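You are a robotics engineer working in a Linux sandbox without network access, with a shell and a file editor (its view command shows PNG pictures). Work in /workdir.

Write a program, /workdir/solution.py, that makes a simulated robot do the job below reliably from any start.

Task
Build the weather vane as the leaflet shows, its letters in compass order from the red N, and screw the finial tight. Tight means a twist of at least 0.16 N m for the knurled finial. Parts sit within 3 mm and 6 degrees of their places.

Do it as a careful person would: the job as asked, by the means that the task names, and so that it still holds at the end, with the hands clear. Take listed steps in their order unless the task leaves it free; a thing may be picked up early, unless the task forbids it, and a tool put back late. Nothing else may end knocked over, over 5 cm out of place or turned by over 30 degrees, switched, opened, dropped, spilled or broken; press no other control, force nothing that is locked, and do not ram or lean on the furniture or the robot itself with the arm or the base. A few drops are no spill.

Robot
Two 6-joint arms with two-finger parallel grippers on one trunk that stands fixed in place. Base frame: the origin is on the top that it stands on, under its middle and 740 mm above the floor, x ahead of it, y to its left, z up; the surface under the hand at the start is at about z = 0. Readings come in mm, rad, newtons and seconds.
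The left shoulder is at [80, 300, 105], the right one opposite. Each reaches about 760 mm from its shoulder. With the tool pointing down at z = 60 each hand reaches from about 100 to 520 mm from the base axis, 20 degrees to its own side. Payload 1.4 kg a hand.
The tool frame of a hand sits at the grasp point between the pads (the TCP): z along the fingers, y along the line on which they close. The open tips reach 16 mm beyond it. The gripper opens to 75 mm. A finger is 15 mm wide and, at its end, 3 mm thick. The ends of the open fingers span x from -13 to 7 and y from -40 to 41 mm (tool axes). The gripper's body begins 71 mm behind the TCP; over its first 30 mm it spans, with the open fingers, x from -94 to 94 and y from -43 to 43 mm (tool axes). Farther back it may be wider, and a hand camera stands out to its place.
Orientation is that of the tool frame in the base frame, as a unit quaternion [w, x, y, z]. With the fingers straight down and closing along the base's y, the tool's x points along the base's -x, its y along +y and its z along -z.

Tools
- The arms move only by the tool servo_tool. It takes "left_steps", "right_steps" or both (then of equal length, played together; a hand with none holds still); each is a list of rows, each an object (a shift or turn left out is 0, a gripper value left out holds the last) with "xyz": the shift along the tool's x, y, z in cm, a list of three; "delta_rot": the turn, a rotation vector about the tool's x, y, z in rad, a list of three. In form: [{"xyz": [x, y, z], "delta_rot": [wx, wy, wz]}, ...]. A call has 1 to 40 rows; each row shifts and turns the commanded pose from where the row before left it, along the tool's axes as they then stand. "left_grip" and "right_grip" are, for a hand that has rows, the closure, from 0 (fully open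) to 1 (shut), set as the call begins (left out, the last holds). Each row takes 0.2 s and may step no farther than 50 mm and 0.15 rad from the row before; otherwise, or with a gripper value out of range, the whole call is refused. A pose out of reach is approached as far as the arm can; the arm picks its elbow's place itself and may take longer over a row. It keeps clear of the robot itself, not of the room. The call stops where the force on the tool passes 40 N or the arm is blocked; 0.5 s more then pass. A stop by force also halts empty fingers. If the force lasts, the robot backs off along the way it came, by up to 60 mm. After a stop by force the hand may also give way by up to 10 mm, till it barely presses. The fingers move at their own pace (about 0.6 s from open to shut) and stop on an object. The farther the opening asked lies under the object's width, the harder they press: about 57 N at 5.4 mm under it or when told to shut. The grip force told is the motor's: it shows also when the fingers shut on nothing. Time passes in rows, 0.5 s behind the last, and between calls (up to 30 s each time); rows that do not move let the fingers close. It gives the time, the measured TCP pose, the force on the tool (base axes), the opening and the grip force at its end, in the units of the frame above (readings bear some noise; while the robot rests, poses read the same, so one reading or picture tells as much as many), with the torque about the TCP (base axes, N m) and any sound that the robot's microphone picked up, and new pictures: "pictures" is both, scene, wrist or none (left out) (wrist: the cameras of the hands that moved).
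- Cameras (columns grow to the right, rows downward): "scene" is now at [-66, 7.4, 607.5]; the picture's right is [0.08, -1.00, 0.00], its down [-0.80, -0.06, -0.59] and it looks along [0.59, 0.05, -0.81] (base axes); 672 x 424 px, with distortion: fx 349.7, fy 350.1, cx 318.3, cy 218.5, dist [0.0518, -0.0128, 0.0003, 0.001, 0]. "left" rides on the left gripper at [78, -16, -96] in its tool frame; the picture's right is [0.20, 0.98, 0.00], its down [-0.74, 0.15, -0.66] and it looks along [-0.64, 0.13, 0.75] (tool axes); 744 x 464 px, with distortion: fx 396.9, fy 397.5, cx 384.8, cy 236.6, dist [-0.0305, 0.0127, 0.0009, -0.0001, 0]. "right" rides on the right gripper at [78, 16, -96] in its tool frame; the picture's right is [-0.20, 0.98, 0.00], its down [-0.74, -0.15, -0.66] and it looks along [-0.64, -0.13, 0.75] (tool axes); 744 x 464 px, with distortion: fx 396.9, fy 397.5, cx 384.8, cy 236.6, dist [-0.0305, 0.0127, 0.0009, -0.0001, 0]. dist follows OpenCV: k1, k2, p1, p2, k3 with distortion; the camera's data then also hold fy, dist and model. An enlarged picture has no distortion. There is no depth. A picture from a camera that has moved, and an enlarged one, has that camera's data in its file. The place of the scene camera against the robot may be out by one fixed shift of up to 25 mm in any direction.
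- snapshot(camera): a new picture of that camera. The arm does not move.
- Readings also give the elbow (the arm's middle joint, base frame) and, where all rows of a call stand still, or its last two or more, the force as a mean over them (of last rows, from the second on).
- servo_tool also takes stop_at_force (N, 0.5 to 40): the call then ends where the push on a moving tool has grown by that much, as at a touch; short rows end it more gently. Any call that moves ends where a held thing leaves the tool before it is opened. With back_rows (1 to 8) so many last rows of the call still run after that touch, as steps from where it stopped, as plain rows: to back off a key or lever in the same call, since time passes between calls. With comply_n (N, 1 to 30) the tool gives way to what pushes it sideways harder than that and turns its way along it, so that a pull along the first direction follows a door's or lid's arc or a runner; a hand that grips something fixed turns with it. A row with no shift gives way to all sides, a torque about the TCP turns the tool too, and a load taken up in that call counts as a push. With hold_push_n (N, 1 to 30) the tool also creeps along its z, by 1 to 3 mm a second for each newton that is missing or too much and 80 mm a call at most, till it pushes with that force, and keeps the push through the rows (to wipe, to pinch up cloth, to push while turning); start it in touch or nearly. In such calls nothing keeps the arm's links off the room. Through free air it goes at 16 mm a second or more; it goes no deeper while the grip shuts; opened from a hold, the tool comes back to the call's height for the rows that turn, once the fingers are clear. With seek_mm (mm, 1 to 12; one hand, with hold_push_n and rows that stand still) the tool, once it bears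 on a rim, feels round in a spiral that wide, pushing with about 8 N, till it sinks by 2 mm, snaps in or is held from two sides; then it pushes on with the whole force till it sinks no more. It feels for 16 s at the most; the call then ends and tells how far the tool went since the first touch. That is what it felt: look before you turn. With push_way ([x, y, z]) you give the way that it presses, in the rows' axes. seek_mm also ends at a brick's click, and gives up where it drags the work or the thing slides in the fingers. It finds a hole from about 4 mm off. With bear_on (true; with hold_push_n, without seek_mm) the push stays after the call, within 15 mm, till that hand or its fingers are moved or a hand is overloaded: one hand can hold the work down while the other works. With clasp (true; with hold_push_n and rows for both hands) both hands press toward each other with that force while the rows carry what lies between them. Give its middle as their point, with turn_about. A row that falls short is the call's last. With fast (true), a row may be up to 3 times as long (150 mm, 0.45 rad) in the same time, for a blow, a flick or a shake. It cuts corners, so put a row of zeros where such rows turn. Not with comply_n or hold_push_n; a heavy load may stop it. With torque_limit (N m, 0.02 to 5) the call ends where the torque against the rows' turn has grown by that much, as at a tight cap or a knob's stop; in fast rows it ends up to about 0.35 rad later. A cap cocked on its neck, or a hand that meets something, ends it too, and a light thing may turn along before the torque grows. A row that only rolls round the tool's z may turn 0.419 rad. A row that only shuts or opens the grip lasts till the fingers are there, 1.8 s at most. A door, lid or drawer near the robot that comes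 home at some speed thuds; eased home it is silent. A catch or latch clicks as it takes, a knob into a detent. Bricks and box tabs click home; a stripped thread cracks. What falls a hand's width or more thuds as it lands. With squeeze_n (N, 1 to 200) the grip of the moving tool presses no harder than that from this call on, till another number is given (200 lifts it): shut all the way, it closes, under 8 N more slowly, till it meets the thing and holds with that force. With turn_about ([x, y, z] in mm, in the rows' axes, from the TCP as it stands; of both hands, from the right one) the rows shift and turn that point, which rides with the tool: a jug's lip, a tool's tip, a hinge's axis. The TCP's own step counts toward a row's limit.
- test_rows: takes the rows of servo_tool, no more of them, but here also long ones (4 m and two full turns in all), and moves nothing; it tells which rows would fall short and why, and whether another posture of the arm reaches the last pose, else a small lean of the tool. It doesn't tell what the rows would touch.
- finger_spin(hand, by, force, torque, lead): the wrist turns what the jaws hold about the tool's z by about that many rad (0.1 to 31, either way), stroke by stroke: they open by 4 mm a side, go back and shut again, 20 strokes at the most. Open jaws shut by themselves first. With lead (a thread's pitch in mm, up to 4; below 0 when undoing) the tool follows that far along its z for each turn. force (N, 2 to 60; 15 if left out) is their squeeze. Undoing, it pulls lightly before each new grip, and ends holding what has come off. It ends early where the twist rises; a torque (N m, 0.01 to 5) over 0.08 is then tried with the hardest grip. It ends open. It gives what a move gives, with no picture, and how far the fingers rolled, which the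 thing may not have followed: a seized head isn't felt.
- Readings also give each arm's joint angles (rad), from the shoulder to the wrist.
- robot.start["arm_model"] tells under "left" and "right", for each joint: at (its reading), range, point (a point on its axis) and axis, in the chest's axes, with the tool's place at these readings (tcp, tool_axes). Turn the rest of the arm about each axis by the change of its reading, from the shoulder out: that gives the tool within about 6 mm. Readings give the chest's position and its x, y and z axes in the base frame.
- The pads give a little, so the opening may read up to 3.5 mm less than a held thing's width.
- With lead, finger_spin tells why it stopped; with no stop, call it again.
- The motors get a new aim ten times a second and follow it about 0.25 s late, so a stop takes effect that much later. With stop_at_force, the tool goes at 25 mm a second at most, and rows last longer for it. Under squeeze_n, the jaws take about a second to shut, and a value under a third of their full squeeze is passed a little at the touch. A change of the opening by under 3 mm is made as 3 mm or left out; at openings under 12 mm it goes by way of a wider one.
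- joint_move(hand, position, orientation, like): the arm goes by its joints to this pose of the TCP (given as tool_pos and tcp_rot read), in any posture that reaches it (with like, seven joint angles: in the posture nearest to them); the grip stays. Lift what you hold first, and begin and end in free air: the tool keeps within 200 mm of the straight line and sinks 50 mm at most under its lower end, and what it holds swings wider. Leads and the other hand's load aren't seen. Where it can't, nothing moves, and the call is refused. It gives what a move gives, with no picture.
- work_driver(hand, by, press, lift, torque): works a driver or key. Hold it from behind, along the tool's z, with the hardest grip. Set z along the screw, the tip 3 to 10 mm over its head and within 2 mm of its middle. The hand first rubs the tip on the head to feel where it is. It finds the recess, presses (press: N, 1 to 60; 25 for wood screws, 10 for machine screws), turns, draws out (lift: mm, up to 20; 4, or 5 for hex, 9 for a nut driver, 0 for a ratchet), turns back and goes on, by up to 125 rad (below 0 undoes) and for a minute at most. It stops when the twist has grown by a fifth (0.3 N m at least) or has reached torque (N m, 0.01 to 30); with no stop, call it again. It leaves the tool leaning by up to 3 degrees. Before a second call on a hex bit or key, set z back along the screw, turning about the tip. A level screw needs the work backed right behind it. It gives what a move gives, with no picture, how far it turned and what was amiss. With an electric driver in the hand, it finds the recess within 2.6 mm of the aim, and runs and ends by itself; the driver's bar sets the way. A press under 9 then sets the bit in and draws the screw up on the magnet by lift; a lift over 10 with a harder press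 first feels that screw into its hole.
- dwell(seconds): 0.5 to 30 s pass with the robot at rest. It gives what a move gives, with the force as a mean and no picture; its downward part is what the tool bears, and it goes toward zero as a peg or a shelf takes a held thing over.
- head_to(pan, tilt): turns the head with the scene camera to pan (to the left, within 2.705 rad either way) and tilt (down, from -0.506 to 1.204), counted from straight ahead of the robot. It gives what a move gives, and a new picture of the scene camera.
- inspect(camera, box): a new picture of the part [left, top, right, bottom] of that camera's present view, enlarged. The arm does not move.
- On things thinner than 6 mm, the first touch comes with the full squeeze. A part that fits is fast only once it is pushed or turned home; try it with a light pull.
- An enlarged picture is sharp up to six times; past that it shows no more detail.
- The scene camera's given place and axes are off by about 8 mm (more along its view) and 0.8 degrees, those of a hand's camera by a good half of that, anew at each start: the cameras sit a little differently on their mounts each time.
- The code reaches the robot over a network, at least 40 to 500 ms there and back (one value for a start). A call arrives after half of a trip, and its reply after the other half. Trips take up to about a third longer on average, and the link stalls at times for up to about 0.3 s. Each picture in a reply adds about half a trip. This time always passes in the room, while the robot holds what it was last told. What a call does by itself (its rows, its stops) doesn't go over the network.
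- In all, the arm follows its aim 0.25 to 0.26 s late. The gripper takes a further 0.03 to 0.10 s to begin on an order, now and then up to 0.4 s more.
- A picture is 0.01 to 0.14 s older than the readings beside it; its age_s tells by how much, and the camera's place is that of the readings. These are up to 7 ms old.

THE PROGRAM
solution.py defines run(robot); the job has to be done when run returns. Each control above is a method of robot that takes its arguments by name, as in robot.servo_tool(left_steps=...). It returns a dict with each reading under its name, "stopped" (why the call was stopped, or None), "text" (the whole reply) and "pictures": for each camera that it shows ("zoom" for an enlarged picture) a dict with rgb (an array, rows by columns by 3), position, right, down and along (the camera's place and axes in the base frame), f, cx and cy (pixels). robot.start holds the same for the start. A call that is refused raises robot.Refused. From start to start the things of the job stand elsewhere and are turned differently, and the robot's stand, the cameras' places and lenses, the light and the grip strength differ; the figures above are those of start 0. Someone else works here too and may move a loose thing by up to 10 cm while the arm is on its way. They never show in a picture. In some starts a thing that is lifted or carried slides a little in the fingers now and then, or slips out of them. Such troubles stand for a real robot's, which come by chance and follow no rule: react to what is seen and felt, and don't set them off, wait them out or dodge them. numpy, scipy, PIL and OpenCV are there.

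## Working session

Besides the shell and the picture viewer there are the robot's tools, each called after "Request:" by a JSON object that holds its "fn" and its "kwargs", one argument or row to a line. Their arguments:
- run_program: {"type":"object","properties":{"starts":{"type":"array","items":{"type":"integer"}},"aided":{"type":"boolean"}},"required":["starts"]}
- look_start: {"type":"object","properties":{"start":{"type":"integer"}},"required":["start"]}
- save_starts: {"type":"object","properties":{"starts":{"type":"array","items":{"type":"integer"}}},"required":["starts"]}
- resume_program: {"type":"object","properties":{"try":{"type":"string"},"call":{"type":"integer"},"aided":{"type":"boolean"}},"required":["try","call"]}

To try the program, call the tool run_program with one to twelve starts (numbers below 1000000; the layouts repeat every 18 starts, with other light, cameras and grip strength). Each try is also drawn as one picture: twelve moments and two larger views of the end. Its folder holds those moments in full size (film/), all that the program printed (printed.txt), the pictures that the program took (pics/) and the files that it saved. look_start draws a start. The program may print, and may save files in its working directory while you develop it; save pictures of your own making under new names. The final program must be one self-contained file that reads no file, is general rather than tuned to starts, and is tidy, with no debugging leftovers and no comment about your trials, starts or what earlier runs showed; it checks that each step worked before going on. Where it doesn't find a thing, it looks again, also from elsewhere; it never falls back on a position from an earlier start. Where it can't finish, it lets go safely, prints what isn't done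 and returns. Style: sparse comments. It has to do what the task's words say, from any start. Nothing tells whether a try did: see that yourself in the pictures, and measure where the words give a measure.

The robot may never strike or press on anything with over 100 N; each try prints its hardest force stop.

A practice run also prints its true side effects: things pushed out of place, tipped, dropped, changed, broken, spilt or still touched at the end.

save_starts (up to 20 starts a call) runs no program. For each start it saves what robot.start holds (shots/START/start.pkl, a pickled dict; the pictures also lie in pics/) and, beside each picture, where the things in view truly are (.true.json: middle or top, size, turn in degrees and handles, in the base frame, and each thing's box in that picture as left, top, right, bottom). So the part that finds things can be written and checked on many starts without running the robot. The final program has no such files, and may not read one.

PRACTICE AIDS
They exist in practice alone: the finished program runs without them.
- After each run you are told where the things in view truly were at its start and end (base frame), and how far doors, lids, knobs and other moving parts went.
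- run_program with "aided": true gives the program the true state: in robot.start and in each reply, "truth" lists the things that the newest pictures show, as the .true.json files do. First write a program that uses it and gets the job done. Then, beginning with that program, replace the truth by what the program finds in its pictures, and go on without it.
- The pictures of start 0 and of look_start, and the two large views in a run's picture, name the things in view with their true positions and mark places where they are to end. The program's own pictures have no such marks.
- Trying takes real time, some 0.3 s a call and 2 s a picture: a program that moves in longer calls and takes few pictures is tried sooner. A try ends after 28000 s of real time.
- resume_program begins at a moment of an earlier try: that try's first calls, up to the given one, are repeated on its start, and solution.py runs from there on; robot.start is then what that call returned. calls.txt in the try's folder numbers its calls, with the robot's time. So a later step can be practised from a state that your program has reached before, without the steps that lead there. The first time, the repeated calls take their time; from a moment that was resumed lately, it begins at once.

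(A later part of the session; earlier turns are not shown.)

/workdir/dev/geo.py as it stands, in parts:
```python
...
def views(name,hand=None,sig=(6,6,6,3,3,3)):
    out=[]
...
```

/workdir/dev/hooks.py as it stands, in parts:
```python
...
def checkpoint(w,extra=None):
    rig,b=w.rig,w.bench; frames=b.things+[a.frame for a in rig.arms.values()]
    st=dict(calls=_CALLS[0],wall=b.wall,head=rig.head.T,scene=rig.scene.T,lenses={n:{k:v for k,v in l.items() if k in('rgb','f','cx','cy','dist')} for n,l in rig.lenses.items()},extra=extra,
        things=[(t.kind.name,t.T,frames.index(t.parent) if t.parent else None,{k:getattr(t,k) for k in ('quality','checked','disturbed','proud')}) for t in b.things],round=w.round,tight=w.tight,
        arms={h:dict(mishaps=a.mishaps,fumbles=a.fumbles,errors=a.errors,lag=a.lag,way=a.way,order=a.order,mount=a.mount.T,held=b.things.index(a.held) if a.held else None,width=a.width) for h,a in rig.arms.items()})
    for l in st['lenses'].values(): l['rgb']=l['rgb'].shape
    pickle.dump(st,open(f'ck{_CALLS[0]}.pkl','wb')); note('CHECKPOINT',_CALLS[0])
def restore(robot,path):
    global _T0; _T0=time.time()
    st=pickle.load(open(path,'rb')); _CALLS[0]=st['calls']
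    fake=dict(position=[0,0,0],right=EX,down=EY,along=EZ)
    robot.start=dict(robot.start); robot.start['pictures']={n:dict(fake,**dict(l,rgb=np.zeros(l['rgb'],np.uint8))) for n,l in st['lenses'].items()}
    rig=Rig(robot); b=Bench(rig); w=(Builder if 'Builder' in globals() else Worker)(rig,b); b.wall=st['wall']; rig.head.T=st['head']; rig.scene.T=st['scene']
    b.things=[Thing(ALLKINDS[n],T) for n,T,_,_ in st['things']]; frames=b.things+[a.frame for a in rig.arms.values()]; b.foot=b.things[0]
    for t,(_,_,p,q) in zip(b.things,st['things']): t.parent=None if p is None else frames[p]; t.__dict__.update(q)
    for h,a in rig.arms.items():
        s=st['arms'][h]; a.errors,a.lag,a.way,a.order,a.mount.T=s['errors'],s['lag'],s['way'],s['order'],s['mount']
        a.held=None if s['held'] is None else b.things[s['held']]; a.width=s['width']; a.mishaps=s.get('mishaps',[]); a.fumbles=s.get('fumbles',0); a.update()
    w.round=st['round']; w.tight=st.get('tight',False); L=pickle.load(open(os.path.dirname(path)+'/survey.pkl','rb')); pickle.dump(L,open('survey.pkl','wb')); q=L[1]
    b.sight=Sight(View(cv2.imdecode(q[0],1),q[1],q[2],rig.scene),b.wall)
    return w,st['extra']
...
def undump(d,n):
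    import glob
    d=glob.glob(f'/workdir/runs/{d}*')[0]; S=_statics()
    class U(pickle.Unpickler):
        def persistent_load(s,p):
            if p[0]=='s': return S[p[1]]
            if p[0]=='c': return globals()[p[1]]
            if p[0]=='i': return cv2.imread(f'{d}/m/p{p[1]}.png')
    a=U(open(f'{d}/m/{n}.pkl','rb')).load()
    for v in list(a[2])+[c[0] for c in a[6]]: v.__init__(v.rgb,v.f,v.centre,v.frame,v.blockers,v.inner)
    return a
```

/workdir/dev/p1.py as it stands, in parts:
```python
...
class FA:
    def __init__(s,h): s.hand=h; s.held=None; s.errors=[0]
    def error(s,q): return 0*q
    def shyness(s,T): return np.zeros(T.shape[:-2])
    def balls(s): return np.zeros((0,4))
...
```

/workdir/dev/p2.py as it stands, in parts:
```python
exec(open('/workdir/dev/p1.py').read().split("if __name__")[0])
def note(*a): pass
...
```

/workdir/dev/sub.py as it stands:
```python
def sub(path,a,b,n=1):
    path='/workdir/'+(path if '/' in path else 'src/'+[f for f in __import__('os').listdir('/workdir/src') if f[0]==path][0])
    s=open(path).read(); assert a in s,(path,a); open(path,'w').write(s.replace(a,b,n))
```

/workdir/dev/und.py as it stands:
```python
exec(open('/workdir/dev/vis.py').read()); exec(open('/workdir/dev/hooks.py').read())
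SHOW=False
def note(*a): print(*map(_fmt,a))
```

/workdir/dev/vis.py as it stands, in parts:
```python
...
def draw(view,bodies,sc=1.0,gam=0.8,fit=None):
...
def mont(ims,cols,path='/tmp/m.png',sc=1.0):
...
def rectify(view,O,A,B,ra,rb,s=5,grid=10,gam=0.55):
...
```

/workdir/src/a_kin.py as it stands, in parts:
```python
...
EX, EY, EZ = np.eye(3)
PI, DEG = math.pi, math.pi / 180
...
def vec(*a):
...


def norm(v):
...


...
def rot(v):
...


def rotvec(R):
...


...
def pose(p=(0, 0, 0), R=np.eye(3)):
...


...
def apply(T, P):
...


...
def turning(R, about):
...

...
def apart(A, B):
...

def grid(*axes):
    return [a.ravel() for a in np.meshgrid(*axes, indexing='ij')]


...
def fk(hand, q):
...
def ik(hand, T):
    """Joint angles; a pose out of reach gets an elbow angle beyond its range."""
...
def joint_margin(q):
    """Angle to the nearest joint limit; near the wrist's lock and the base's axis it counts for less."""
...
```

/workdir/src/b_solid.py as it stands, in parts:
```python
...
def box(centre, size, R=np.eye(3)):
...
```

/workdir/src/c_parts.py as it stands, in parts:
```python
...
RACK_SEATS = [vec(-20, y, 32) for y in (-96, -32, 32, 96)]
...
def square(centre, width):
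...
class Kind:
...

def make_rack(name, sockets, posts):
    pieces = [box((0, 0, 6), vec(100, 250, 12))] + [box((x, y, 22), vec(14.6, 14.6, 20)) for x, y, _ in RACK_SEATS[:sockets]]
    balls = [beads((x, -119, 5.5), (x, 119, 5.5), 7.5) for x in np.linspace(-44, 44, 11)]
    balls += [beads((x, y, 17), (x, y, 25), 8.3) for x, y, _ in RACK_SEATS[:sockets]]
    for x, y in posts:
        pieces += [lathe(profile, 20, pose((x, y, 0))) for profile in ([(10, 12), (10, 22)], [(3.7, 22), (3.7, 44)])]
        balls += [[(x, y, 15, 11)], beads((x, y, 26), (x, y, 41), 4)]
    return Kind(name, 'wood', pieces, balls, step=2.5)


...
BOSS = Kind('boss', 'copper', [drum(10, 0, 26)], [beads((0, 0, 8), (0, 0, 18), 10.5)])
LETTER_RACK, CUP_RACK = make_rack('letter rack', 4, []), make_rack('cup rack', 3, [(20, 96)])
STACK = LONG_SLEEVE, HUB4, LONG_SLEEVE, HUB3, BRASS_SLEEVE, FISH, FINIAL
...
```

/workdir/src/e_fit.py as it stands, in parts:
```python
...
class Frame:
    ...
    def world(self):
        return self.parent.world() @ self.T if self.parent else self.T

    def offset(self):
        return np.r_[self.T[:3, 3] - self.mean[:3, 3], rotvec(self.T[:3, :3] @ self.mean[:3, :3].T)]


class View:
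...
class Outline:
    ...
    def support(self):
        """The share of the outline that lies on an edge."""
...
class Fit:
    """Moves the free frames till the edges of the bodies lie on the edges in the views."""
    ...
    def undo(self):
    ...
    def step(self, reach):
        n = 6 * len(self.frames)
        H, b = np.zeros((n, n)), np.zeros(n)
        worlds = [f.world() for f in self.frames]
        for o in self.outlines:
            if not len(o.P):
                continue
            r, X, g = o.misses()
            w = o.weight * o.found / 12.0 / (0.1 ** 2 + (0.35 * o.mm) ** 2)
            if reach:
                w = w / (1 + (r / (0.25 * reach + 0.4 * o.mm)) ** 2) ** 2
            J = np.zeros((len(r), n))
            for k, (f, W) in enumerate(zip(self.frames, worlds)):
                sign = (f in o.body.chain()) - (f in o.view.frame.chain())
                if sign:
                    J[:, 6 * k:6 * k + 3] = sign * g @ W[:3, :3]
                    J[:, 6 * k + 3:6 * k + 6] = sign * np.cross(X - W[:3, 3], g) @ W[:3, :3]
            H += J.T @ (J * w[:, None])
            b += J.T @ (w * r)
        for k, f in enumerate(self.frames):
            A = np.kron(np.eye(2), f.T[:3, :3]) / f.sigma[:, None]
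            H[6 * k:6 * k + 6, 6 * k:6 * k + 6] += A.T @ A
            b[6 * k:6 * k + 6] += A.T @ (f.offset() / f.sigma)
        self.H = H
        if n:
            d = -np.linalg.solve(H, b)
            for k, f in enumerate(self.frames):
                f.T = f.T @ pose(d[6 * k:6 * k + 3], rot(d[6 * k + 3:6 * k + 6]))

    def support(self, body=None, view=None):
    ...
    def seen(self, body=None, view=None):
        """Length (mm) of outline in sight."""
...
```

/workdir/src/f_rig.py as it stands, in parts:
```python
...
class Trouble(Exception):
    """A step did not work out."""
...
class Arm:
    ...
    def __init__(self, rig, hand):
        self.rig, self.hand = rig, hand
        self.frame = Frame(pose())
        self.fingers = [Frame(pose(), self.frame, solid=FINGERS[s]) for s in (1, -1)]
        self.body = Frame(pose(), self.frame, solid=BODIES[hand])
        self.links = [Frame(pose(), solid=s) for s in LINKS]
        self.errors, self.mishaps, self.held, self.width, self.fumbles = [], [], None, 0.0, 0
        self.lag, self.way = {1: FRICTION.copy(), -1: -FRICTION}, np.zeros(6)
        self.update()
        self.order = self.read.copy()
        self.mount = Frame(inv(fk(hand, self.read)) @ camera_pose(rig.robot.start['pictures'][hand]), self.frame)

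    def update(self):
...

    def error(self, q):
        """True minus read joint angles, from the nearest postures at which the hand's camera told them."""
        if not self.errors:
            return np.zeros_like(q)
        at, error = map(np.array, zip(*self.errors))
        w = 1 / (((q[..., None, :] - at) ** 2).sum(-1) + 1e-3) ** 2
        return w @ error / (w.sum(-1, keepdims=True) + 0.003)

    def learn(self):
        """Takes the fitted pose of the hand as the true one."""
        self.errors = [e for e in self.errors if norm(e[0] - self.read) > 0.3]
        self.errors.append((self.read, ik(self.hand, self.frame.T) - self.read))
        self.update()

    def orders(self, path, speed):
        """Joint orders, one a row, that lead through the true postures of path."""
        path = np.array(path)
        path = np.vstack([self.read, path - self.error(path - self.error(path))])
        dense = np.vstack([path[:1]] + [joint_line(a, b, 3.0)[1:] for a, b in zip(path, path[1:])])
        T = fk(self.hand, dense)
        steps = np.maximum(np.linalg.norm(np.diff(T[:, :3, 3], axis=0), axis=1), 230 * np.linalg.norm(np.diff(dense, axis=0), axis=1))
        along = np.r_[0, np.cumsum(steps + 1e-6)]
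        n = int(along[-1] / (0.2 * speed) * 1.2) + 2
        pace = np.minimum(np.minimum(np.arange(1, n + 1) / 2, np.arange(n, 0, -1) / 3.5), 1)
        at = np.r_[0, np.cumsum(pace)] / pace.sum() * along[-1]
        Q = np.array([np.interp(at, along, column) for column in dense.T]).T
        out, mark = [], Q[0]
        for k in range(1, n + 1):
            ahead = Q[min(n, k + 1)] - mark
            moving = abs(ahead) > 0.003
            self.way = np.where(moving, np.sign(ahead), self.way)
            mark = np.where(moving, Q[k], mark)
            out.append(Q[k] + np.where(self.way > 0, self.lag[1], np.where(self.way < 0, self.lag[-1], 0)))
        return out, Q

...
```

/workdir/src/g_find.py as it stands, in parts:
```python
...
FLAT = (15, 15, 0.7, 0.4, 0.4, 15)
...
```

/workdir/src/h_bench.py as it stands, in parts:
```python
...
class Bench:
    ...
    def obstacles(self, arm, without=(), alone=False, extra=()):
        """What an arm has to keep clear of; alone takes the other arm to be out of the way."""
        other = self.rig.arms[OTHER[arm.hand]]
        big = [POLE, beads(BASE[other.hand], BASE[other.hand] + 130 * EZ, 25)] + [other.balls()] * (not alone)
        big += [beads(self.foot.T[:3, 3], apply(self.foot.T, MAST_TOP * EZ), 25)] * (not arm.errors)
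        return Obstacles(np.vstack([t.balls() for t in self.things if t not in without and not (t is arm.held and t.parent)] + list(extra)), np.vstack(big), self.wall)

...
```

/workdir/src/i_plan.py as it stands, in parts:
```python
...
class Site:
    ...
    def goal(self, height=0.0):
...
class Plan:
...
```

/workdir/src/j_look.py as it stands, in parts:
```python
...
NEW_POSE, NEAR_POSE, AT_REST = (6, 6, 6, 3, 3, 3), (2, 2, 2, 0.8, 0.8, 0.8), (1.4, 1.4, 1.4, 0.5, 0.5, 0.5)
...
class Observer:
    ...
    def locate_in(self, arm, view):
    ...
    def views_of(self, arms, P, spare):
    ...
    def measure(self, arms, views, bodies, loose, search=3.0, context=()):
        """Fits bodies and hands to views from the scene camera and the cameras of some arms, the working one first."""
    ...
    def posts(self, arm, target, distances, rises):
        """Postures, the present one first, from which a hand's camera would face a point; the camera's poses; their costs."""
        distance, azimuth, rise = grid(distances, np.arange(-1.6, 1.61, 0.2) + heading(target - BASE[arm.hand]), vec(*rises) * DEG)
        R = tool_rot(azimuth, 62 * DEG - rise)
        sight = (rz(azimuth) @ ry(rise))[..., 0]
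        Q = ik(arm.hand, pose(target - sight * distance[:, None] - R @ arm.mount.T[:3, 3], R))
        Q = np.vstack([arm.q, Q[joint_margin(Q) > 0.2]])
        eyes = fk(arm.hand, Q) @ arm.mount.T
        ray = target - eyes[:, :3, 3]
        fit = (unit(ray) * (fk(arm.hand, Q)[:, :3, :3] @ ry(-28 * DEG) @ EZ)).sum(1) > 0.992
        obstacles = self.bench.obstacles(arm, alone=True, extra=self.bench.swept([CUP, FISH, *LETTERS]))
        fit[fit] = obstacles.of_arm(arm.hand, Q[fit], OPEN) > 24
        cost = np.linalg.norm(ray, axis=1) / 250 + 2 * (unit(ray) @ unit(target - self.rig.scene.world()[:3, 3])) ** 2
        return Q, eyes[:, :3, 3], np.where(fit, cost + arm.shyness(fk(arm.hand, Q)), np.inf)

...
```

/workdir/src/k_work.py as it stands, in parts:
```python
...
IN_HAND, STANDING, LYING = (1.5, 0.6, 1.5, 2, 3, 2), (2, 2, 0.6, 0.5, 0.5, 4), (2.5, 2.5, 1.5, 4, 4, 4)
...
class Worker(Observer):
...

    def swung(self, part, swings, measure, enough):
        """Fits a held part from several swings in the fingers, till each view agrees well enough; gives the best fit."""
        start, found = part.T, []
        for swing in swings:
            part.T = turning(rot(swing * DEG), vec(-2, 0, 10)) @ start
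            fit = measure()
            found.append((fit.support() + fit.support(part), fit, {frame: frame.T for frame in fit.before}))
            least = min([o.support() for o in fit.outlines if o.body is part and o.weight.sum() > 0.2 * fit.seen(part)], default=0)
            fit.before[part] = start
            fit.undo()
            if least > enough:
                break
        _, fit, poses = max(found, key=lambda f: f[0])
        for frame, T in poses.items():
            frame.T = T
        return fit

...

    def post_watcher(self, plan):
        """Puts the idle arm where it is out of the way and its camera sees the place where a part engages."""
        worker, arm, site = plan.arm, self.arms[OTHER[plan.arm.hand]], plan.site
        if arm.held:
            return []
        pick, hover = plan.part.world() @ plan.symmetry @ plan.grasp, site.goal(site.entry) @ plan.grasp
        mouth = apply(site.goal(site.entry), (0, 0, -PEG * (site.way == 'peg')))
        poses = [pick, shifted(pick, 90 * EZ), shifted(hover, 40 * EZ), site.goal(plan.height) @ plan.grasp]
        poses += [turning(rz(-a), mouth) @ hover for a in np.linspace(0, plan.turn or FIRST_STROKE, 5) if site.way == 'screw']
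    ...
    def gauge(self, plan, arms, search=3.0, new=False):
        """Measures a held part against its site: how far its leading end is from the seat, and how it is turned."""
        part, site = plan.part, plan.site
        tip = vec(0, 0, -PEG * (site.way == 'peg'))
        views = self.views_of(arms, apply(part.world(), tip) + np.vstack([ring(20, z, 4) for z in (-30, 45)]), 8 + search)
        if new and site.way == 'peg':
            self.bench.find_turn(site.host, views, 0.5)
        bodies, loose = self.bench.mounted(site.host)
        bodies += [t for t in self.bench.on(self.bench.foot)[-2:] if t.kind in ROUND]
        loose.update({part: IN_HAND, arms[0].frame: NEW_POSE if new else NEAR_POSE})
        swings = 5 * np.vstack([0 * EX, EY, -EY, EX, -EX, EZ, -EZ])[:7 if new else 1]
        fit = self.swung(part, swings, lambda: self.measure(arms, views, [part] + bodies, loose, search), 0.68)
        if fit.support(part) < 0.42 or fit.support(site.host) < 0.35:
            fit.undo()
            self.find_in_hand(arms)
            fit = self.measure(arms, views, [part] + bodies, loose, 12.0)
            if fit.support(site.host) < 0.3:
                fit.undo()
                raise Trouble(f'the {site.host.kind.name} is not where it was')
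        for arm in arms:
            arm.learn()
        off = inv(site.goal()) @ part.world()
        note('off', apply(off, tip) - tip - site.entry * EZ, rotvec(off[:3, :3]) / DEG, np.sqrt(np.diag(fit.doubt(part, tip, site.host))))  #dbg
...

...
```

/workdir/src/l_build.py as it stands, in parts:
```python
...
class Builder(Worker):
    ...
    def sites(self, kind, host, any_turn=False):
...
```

View /tmp/m.png

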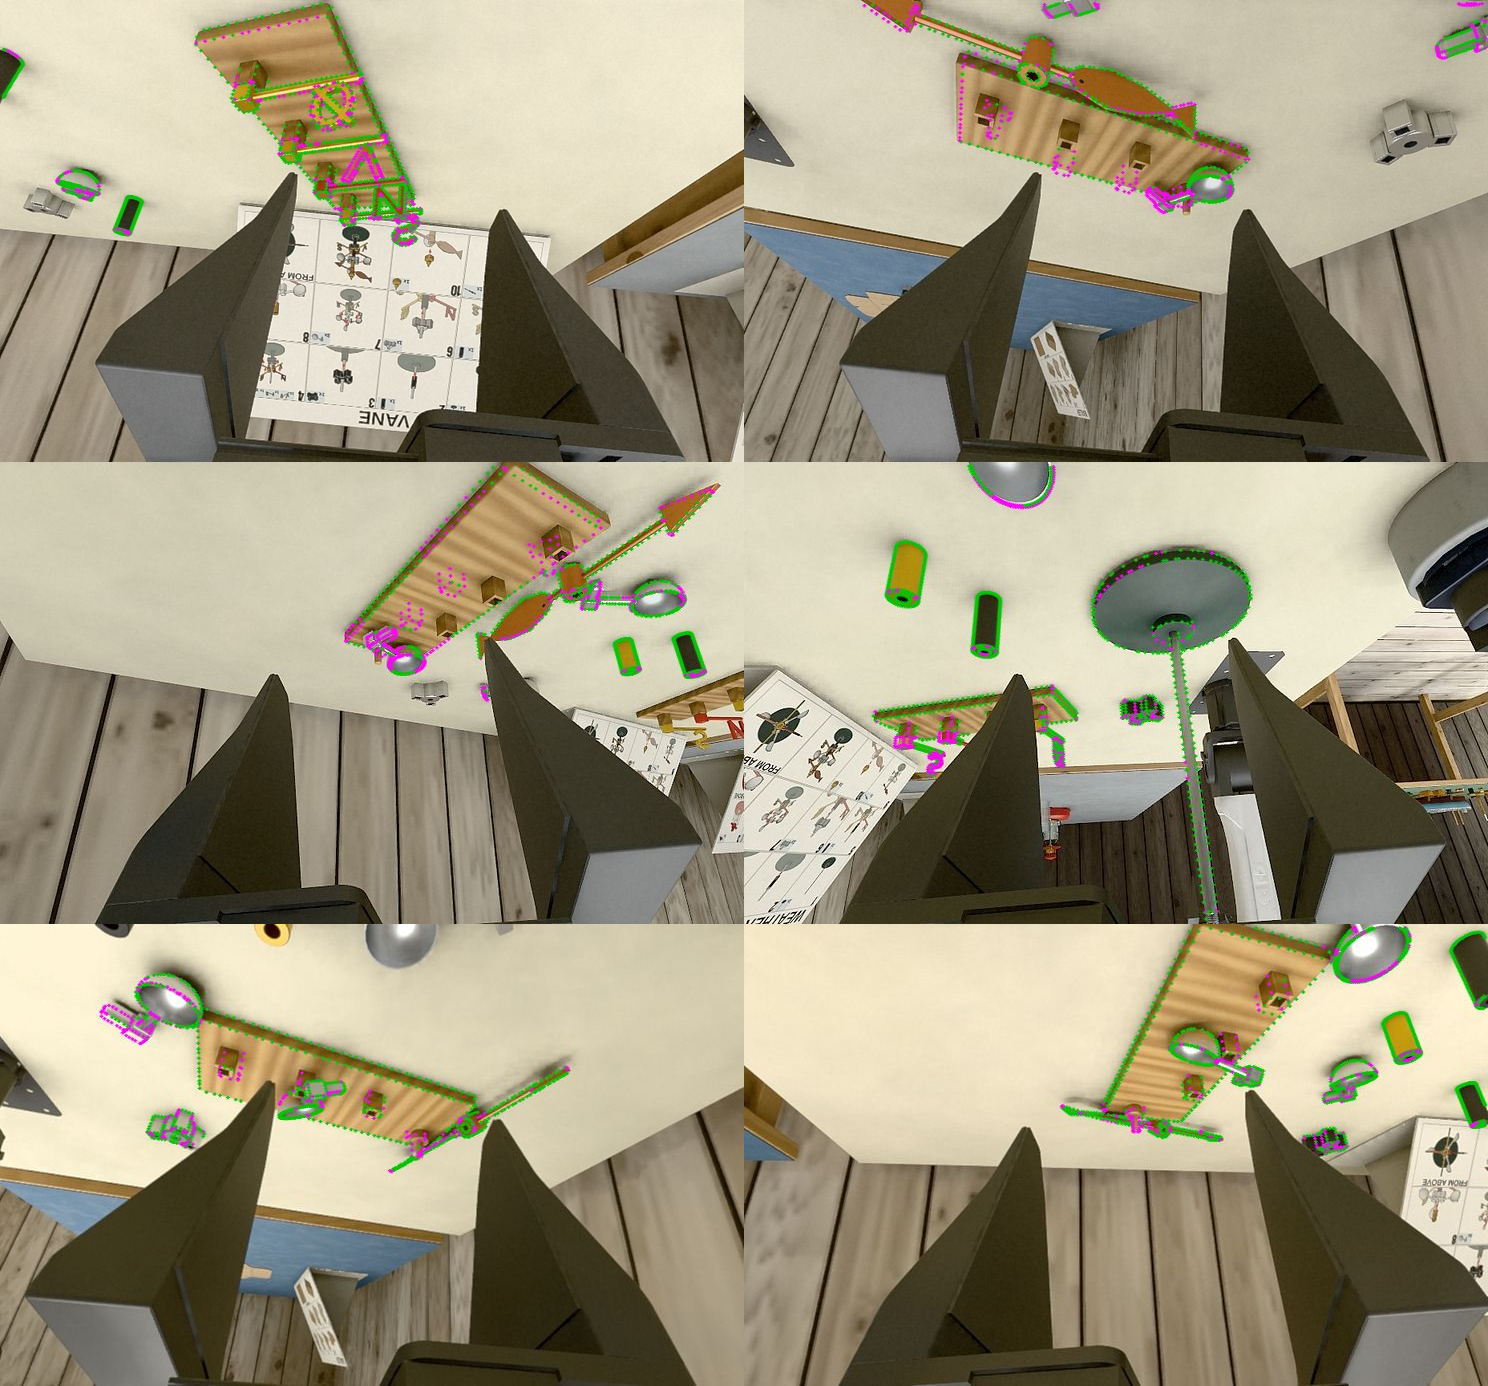

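```bash
cd /workdir; cat > /tmp/a.py <<'EOF'
exec(open('/workdir/dev/und.py').read())
ims=[]
for run,n in (('027_start2',0),('027_start2',1),('027_start10',0),('027_start16',1),('027_start16',2),('027_start12',1)):
    w,arms,views,*_=undump(run,n); v=views[0]; a=arms[0]
    _=[setattr(x,'update',lambda:None) or setattr(x,'learn',lambda:None) for x in arms]
    w.locate_in(a,v)
    r=[t for t in w.bench.things if t.kind is CUP_RACK][0]
    f=Fit([v],[r],4,(4,3,2,1.5),others=w.bench.things,loose={r:FLAT}); T=r.T
    for z in (12,32): ims.append(rectify(v,apply(T,(0,0,z)),T[:3,0],T[:3,1],(-60,60),(-135,135),s=2.2,grid=20,gam=0.9))
mont(ims,6)
EOF
python /tmp/a.py
```

```text
Traceback (most recent call last):
  File "/tmp/a.py", line 4, in <module>
    w,arms,views,*_=undump(run,n); v=views[0]; a=arms[0]
                    ~~~~~~^^^^^^^
  File "<string>", line 86, in undump
FileNotFoundError: [Errno 2] No such file or directory: '/workdir/runs/027_start2/m/0.pkl'
```

View /tmp/m.png

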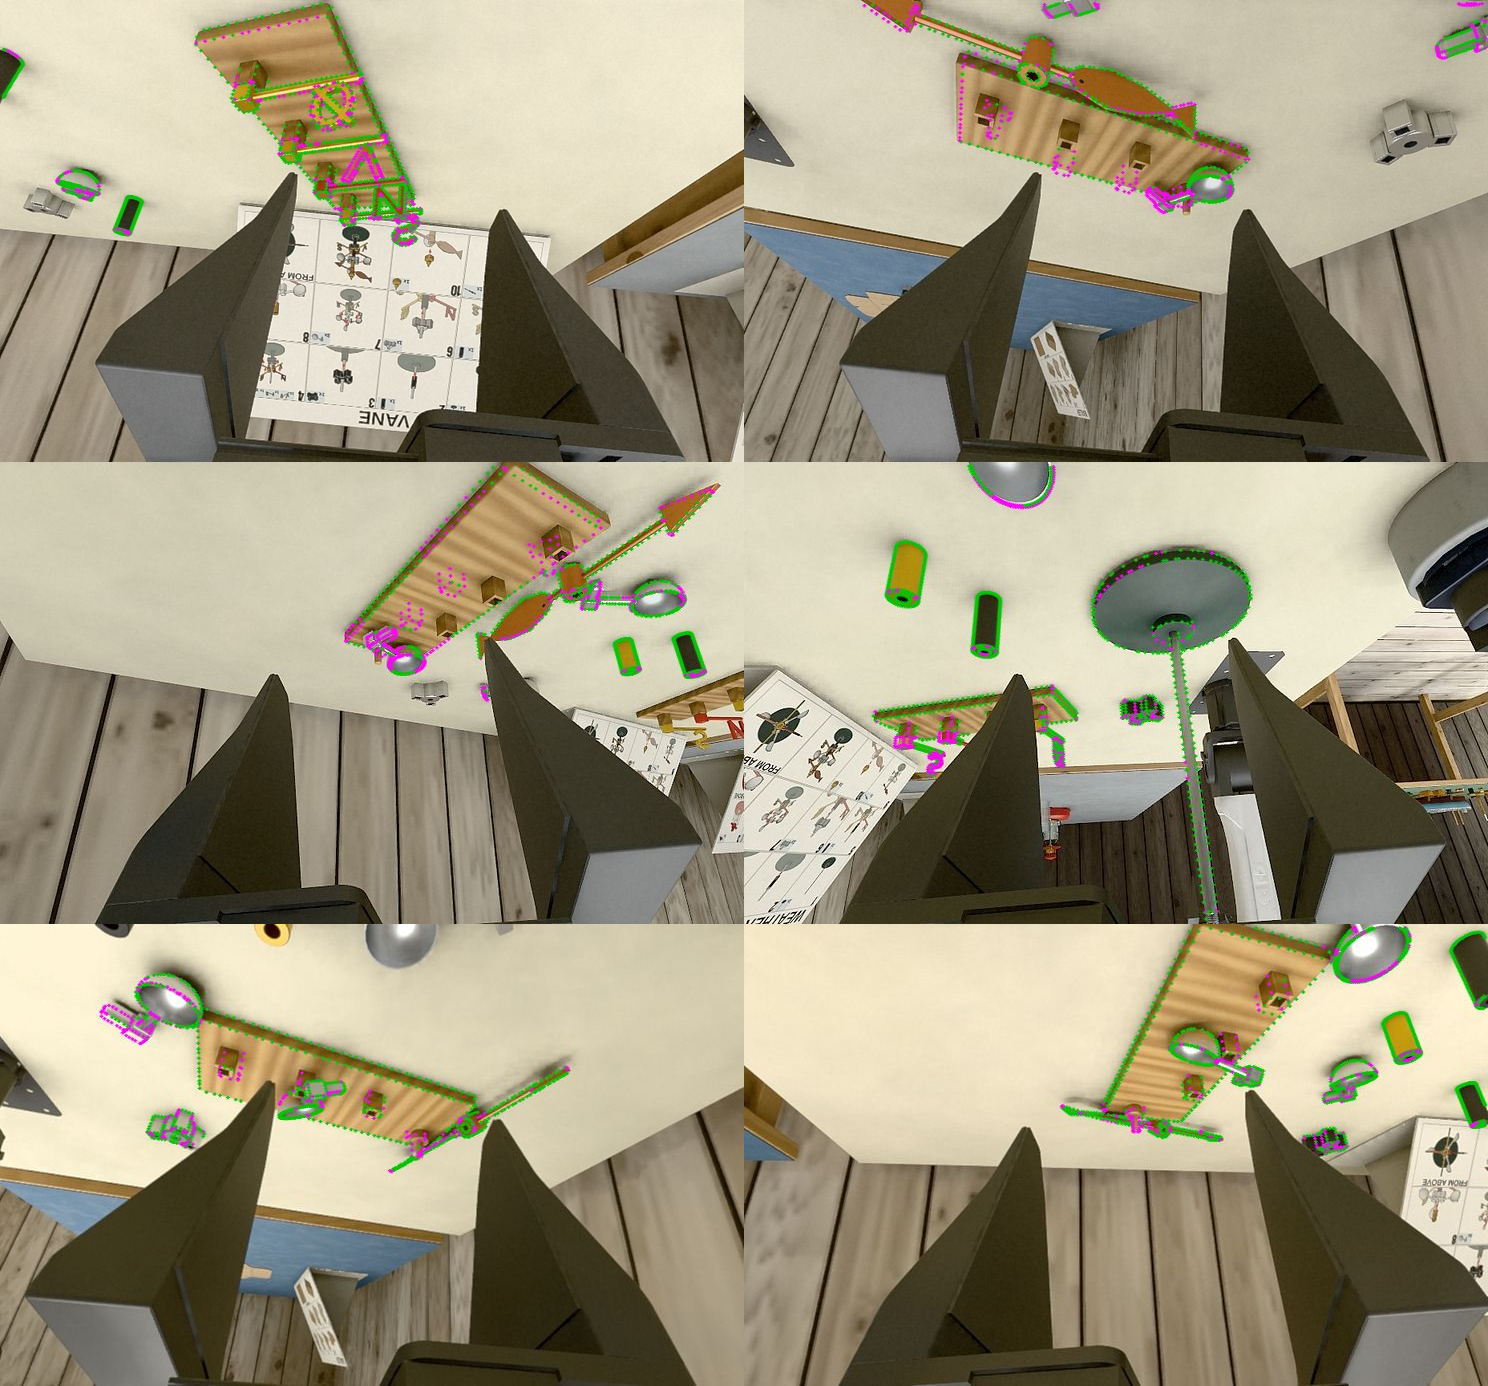

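```bash
cd /workdir; sed -i 's/undump(run,n)/undump(run,n+1)/' /tmp/a.py; python /tmp/a.py
```

```text
locate left 0.66 5 4 [21 6.63]
locate right 0.73 9 9 [7.05 2.31]
locate right 0.67 6 6 [8.32 2.3]
locate left 0.67 4 3 [14.4 1.59]
locate right 0.67 9 8 [9.82 2.1]
locate left 0.54 5 4 [20.1 2.93]
```

View /tmp/m.png

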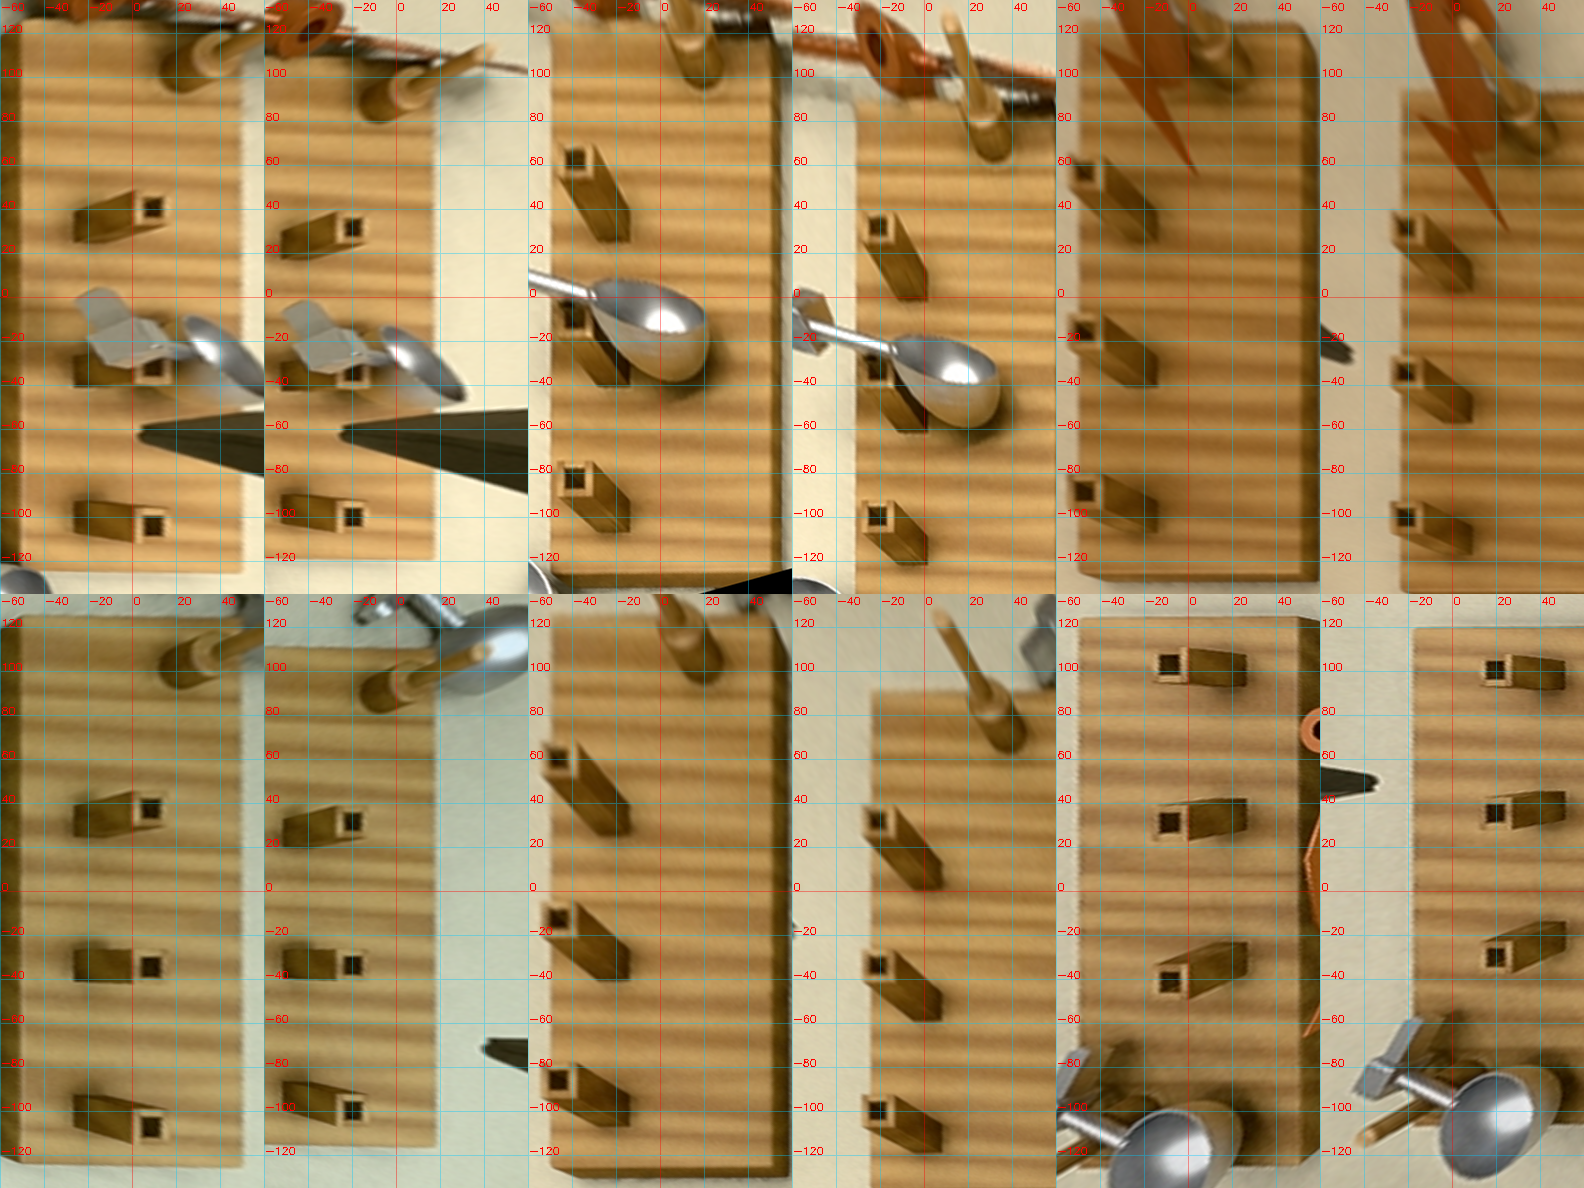

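```bash
cd /workdir; cat > /tmp/e.py <<'EOF'
exec(open('/workdir/dev/sub.py').read())
sub('c','''def make_rack(name, sockets, posts):
    pieces = [box((0, 0, 6), vec(100, 250, 12))] + [box((x, y, 22), vec(14.6, 14.6, 20)) for x, y, _ in RACK_SEATS[:sockets]]''',
'''def make_rack(name, seats, posts):
    pieces = [box((0, 0, 6), vec(100, 250, 12))] + [box((x, y, 22), vec(14.6, 14.6, 20)) for x, y, _ in seats]''')
sub('c','for x, y, _ in RACK_SEATS[:sockets]]','for x, y, _ in seats]')
sub('c',"return Kind(name, 'wood', pieces, balls, step=2.5)","return Kind(name, 'wood', pieces, balls, [(square(seat, 8.7), EZ) for seat in seats] * 2, 2.5)")
sub('c',"make_rack('letter rack', 4, []), make_rack('cup rack', 3, [(20, 96)])","make_rack('letter rack', RACK_SEATS, []), make_rack('cup rack', [vec(-20, y, 32) for y in (-100, -34, 32)], [(20, 103)])")
sub('a','''def grid(''','''def offset(A, B):
    """The shift and the turn that lead from A to B."""
    return np.concatenate([(B - A)[..., :3, 3], rotvec(B[..., :3, :3] @ np.swapaxes(A[..., :3, :3], -1, -2))], -1)


def grid(''')
sub('e','''    def offset(self):
        return np.r_[self.T[:3, 3] - self.mean[:3, 3], rotvec(self.T[:3, :3] @ self.mean[:3, :3].T)]

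''','')
sub('e','''        return self.parent.world() @ self.T if self.parent else self.T

''','''        return self.parent.world() @ self.T if self.parent else self.T

''')
sub('e','(f.offset() / f.sigma)','(offset(f.mean, f.T) / f.sigma)')
s=open('src/f_rig.py').read()
a=s.index('    def error(self, q):'); b=s.index('    def orders(')
s=s[:a]+'''    def error(self, q):
        """True minus read joint angles: a bias, and what it left over at the nearest postures where the truth was seen."""
        if not self.fixes:
            return np.zeros_like(q)
        at, true = map(np.array, zip(*self.fixes))
        w = 1 / (((q[..., None, :] - at) ** 2).sum(-1) + 1e-3) ** 2
        rest = w @ offset(fk(self.hand, at + self.bias), true) / (w.sum(-1, keepdims=True) + 1)
        T = fk(self.hand, q + self.bias)
        return ik(self.hand, pose(T[..., :3, 3] + rest[..., :3], Rot.from_rotvec(rest[..., 3:]).as_matrix() @ T[..., :3, :3])) - q

    def learn(self):
        """Takes the fitted pose of the hand as the true one."""
        self.fixes = [fix for fix in self.fixes if norm(fix[0] - self.read) > 0.3] + [(self.read, self.frame.T)]
        trust = vec(8, 8, 8, 0.012, 0.012, 0.012)
        A = np.vstack([(offset(fk(self.hand, q), fk(self.hand, q + 1e-4 * np.eye(6))) / 1e-4 / trust).T for q, _ in self.fixes])
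        misses = np.concatenate([offset(fk(self.hand, q), T) / trust for q, T in self.fixes])
        self.bias = np.linalg.solve(A.T @ A + np.eye(6) / (2 * DEG) ** 2, A.T @ misses)
        self.update()

    def margin(self, Q):
        return joint_margin(Q - self.bias)

'''+s[b:]
s=s.replace("        self.errors, self.mishaps, self.held, self.width, self.fumbles = [], [], None, 0.0, 0\n","        self.fixes, self.bias = [], np.zeros(6)\n        self.mishaps, self.held, self.width, self.fumbles = [], None, 0.0, 0\n")
open('src/f_rig.py','w').write(s)
import re,glob
for f in glob.glob('src/[h-l]*.py'):
    s=open(f).read()
    s=re.sub(r'joint_margin\((\w+) - arm\.error\(\w+\)\)',r'arm.margin(\1)',s).replace('arm.errors','arm.fixes')
    open(f,'w').write(s)
sub('j','Q[joint_margin(Q) > 0.2]','Q[arm.margin(Q) > 0.17]')
sub('dev/hooks.py','errors=a.errors,','fixes=a.fixes,bias=a.bias,')
sub('dev/hooks.py',"a.errors,a.lag,a.way,a.order,a.mount.T=s['errors'],s['lag']","a.bias=s.get('bias',np.zeros(6)); a.fixes,a.lag,a.way,a.order,a.mount.T=s['fixes'] if 'fixes' in s else [(q,fk(h,q+e)) for q,e in s['errors']],s['lag']")
sub('dev/hooks.py',"    return a\n","    for r in a[0].arms.values():\n        if not hasattr(r,'fixes'): r.fixes=[(q,fk(r.hand,q+e)) for q,e in r.errors]; r.bias=np.zeros(6)\n    return a\n")
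sub('dev/p1.py','s.errors=[0]','s.fixes=[0]')
sub('dev/p1.py','def error(s,q): return 0*q','def margin(s,q): return joint_margin(q)')
EOF
python /tmp/e.py; grep -n "\.error(\|offset(" src/*.py | cut -c1-140; sed -n 14,24p src/e_fit.py; ls dev; ls sv | head -5
```

```text
src/a_kin.py:114:def offset(A, B):
src/e_fit.py:225:            b[6 * k:6 * k + 6] += A.T @ (offset(f.mean, f.T) / f.sigma)
src/f_rig.py:53:        self.q = self.read + self.error(self.read)
src/f_rig.py:68:        rest = w @ offset(fk(self.hand, at + self.bias), true) / (w.sum(-1, keepdims=True) + 1)
src/f_rig.py:76:        A = np.vstack([(offset(fk(self.hand, q), fk(self.hand, q + 1e-4 * np.eye(6))) / 1e-4 / trust).T for q, _ in self.fix
src/f_rig.py:77:        misses = np.concatenate([offset(fk(self.hand, q), T) / trust for q, T in self.fixes])
src/f_rig.py:87:        path = np.vstack([self.read, path - self.error(path - self.error(path))])
        self.sigma = None if sigma is None else np.r_[sigma[:3], np.radians(sigma[3:])]

    def chain(self):
        return [self] + (self.parent.chain() if self.parent else [])

    def world(self):
        return self.parent.world() @ self.T if self.parent else self.T


class View:
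    """An undistorted picture, the frame of its camera, and the things that may block its sight."""
an4.py
an5.py
cams.pkl
d1.py
d10.py
d11.py
d12.py
d2.py
d3.py
d4.py
d5.py
d6.py
d7.py
d8.py
d9.py
e1.py
e2.py
e3.py
e4.py
e5.py
e6.py
e7.py
fake.py
g1.py
g2.py
g3.py
g4.py
g5.py
geo.py
hooks.py
lg.sh
mont.py
ov1.py
p1.py
p2.py
p3.py
par.sh
r1.py
r2.py
res.sh
s1.py
s2.py
s3.py
s4.py
s5.py
sh.py
sub.py
t2.py
t_err.py
t_err2.py
t_err3.py
t_kin.py
t_screw.py
und.py
vis.py
x1.py
x2.py
xlib.py
0.pkl
1.pkl
10.pkl
11.pkl
12.pkl
```

```bash
cd /workdir; cat > /tmp/e.py <<'EOF'
exec(open('/workdir/dev/sub.py').read())
s=open('src/k_work.py').read()
a=s.index('    def swung('); b=s.index('    def post_watcher(')
s=s[:a]+'''    def fit_held(self, arms, views, bodies, tries, enough):
        """Fits a held part and other bodies till each view agrees well enough; a try is a swing in the fingers, a search and what may move."""
        part, start, found = bodies[0], bodies[0].T, []
        for swing, search, loose in tries:
            part.T = turning(rot(swing * DEG), vec(-2, 0, 10)) @ start
            fit = self.measure(arms, views, bodies, loose, search)
            found.append((fit.support() + fit.support(part), fit, {frame: frame.T for frame in fit.before}))
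            shares = [o.support() for o in fit.outlines if o.body in bodies and o.weight.sum() > max(20, 0.15 * fit.seen(o.body))]
            fit.before[part] = start
            fit.undo()
            if min(shares, default=0) > enough:
                break
        _, fit, poses = max(found, key=lambda f: f[0])
        for frame, T in poses.items():
            frame.T = T
        return fit

    def find_in_hand(self, arms):
        """Measures how a part sits in the fingers, also if it has slid or swung in them."""
        arm, part = arms[0], arms[0].held
        views = self.views_of(arms, part.balls()[:, :3], 22)
        swings = [EY * a for a in (0, 12, -12, 25, -25, 40, -40, 60, -60)]
        swings += [part.T[:3, 0] * a for a in (15, -15, 35, -35, 60, -60) if arm.width < 7]
        fit = self.fit_held(arms, views, [part], [(swing, 10.0, {part: (3, 1, 3, 4, 6, 4)}) for swing in swings], 0.58)
        if fit.support(part) < 0.42:
            fit.undo()
            raise Trouble(f'the {part.kind.name} is not seen in the fingers')
        for arm in arms:
            arm.learn()

'''+s[b:]
open('src/k_work.py','w').write(s)
sub('k','''        loose.update({part: IN_HAND, arms[0].frame: NEW_POSE if new else NEAR_POSE})
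        swings = 5 * np.vstack([0 * EX, EY, -EY, EX, -EX, EZ, -EZ])[:7 if new else 1]
        fit = self.swung(part, swings, lambda: self.measure(arms, views, [part] + bodies, loose, search), 0.68)
        if fit.support(part) < 0.42 or fit.support(site.host) < 0.35:
            fit.undo()
            self.find_in_hand(arms)
            fit = self.measure(arms, views, [part] + bodies, loose, 12.0)
''','''        loose[part] = IN_HAND
        wide = {**loose, **{arm.frame: NEW_POSE for arm in arms}}
        tries = [(0 * EX, search, {**loose, arms[0].frame: NEW_POSE if new else NEAR_POSE}), (0 * EX, 8.0, wide), (0 * EX, 16.0, wide)]
        tries += [(5 * axis, 10.0, wide) for axis in (EY, -EY, EX, -EX, EZ, -EZ) if new]
        fit = self.fit_held(arms, views, [part] + bodies, tries, 0.68)
        if fit.support(part) < 0.42 or fit.support(site.host) < 0.35:
            fit.undo()
            self.find_in_hand(arms)
            fit = self.measure(arms, views, [part] + bodies, wide, 12.0)
''')
EOF
python /tmp/e.py; cat > dev/t_gauge.py <<'EOF'
exec(open('/workdir/dev/und.py').read())
run=sys.argv[1]; ims=[]
for n in sys.argv[2:]:
    new=n.endswith('n'); n=int(n.rstrip('n'))
    w,arms,views,bodies,loose,search,context=undump(run,n); part,host=bodies[:2]
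    w.views_of=lambda *a:views
    for a in arms: a.learn=lambda:None
    if host is w.bench.foot: site=min(w.sites(part.kind,host),key=lambda s:apart(s.goal(),part.world())[1])
    else: site=min(w.sites(part.kind,host),key=lambda s:apart(s.goal(),part.world())[0])
    print('--',n); w.gauge(Plan(part=part,site=site),arms,search,new)
    ims+=[draw(v,bodies+arms[0].fingers) for v in views]+[np.zeros((9,9,3),np.uint8)]*(3-len(views))
mont(ims,3,sc=0.7)
EOF
python dev/t_gauge.py 026_start0 31n 36 7n| cut -c1-250
```

```text
-- 31
measure ((four-w (0.89/25 0.84/147 0.83/317)) (foot (1.00/76 0.78/138 0.40/109)) (long s (0.00/0 0.00/0 0.00/0))) ([-5.09 -2.71 -0.55 3.78] [-0.37 -0.21 2.24 0.49] [0.45 0.02 0 0] [-0.62 -0.24 0.35 2.29])
measure ((four-w (0.93/25 0.83/134 0.72/320)) (foot (1.00/76 0.91/129 0.86/100)) (long s (0.00/0 0.00/0 0.00/0))) ([-0.98 -1.87 -4.18 3.1] [-2.13 5.51 16.2 4.87] [0.24 -0.02 0 0] [-0.35 -0.53 0.49 3.7])
off [8.3 2.39 7.54] [-1.02 -2.68 0.79] [0.21 0.21 0.19]
-- 36
measure ((four-w (0.89/25 0.84/140 0.90/310)) (foot (1.00/69 0.62/113 0.30/105)) (long s (0.00/0 0.00/0 0.00/0))) ([0.29 0.43 0.55 0.37] [0 -0.35 0.92 0.18] [-0.13 -0.02 -0 0] [0.03 0.02 -0.07 0.17])
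measure ((four-w (0.91/18 0.81/140 0.82/310)) (foot (1.00/69 0.98/98 0.84/99)) (long s (0.00/0 0.00/0 0.00/0))) ([6.91 2.18 -5.1 1.83] [2.19 3.87 4.31 2.52] [-0.13 -0.01 -0 0] [0.07 -0.04 -0.15 0.33])
off [-6.49 -2.09 0.67] [1.79 0.97 -1.3] [0.19 0.2 0.17]
-- 7
measure ((long s (0.95/90 0.94/108 0.88/118)) (foot (0.91/126 0.83/77 0.84/134))) ([-1.42 -0.24 -2.26 2.57] [-0.28 -1.19 -4.12 2.06] [0.49 -0.09 0 0] [-0.09 0.04 0.07 0.37])
off [0.61 3.16 9.78] [1.5 -1.24 1.77] [0.16 0.12 0.14]
```

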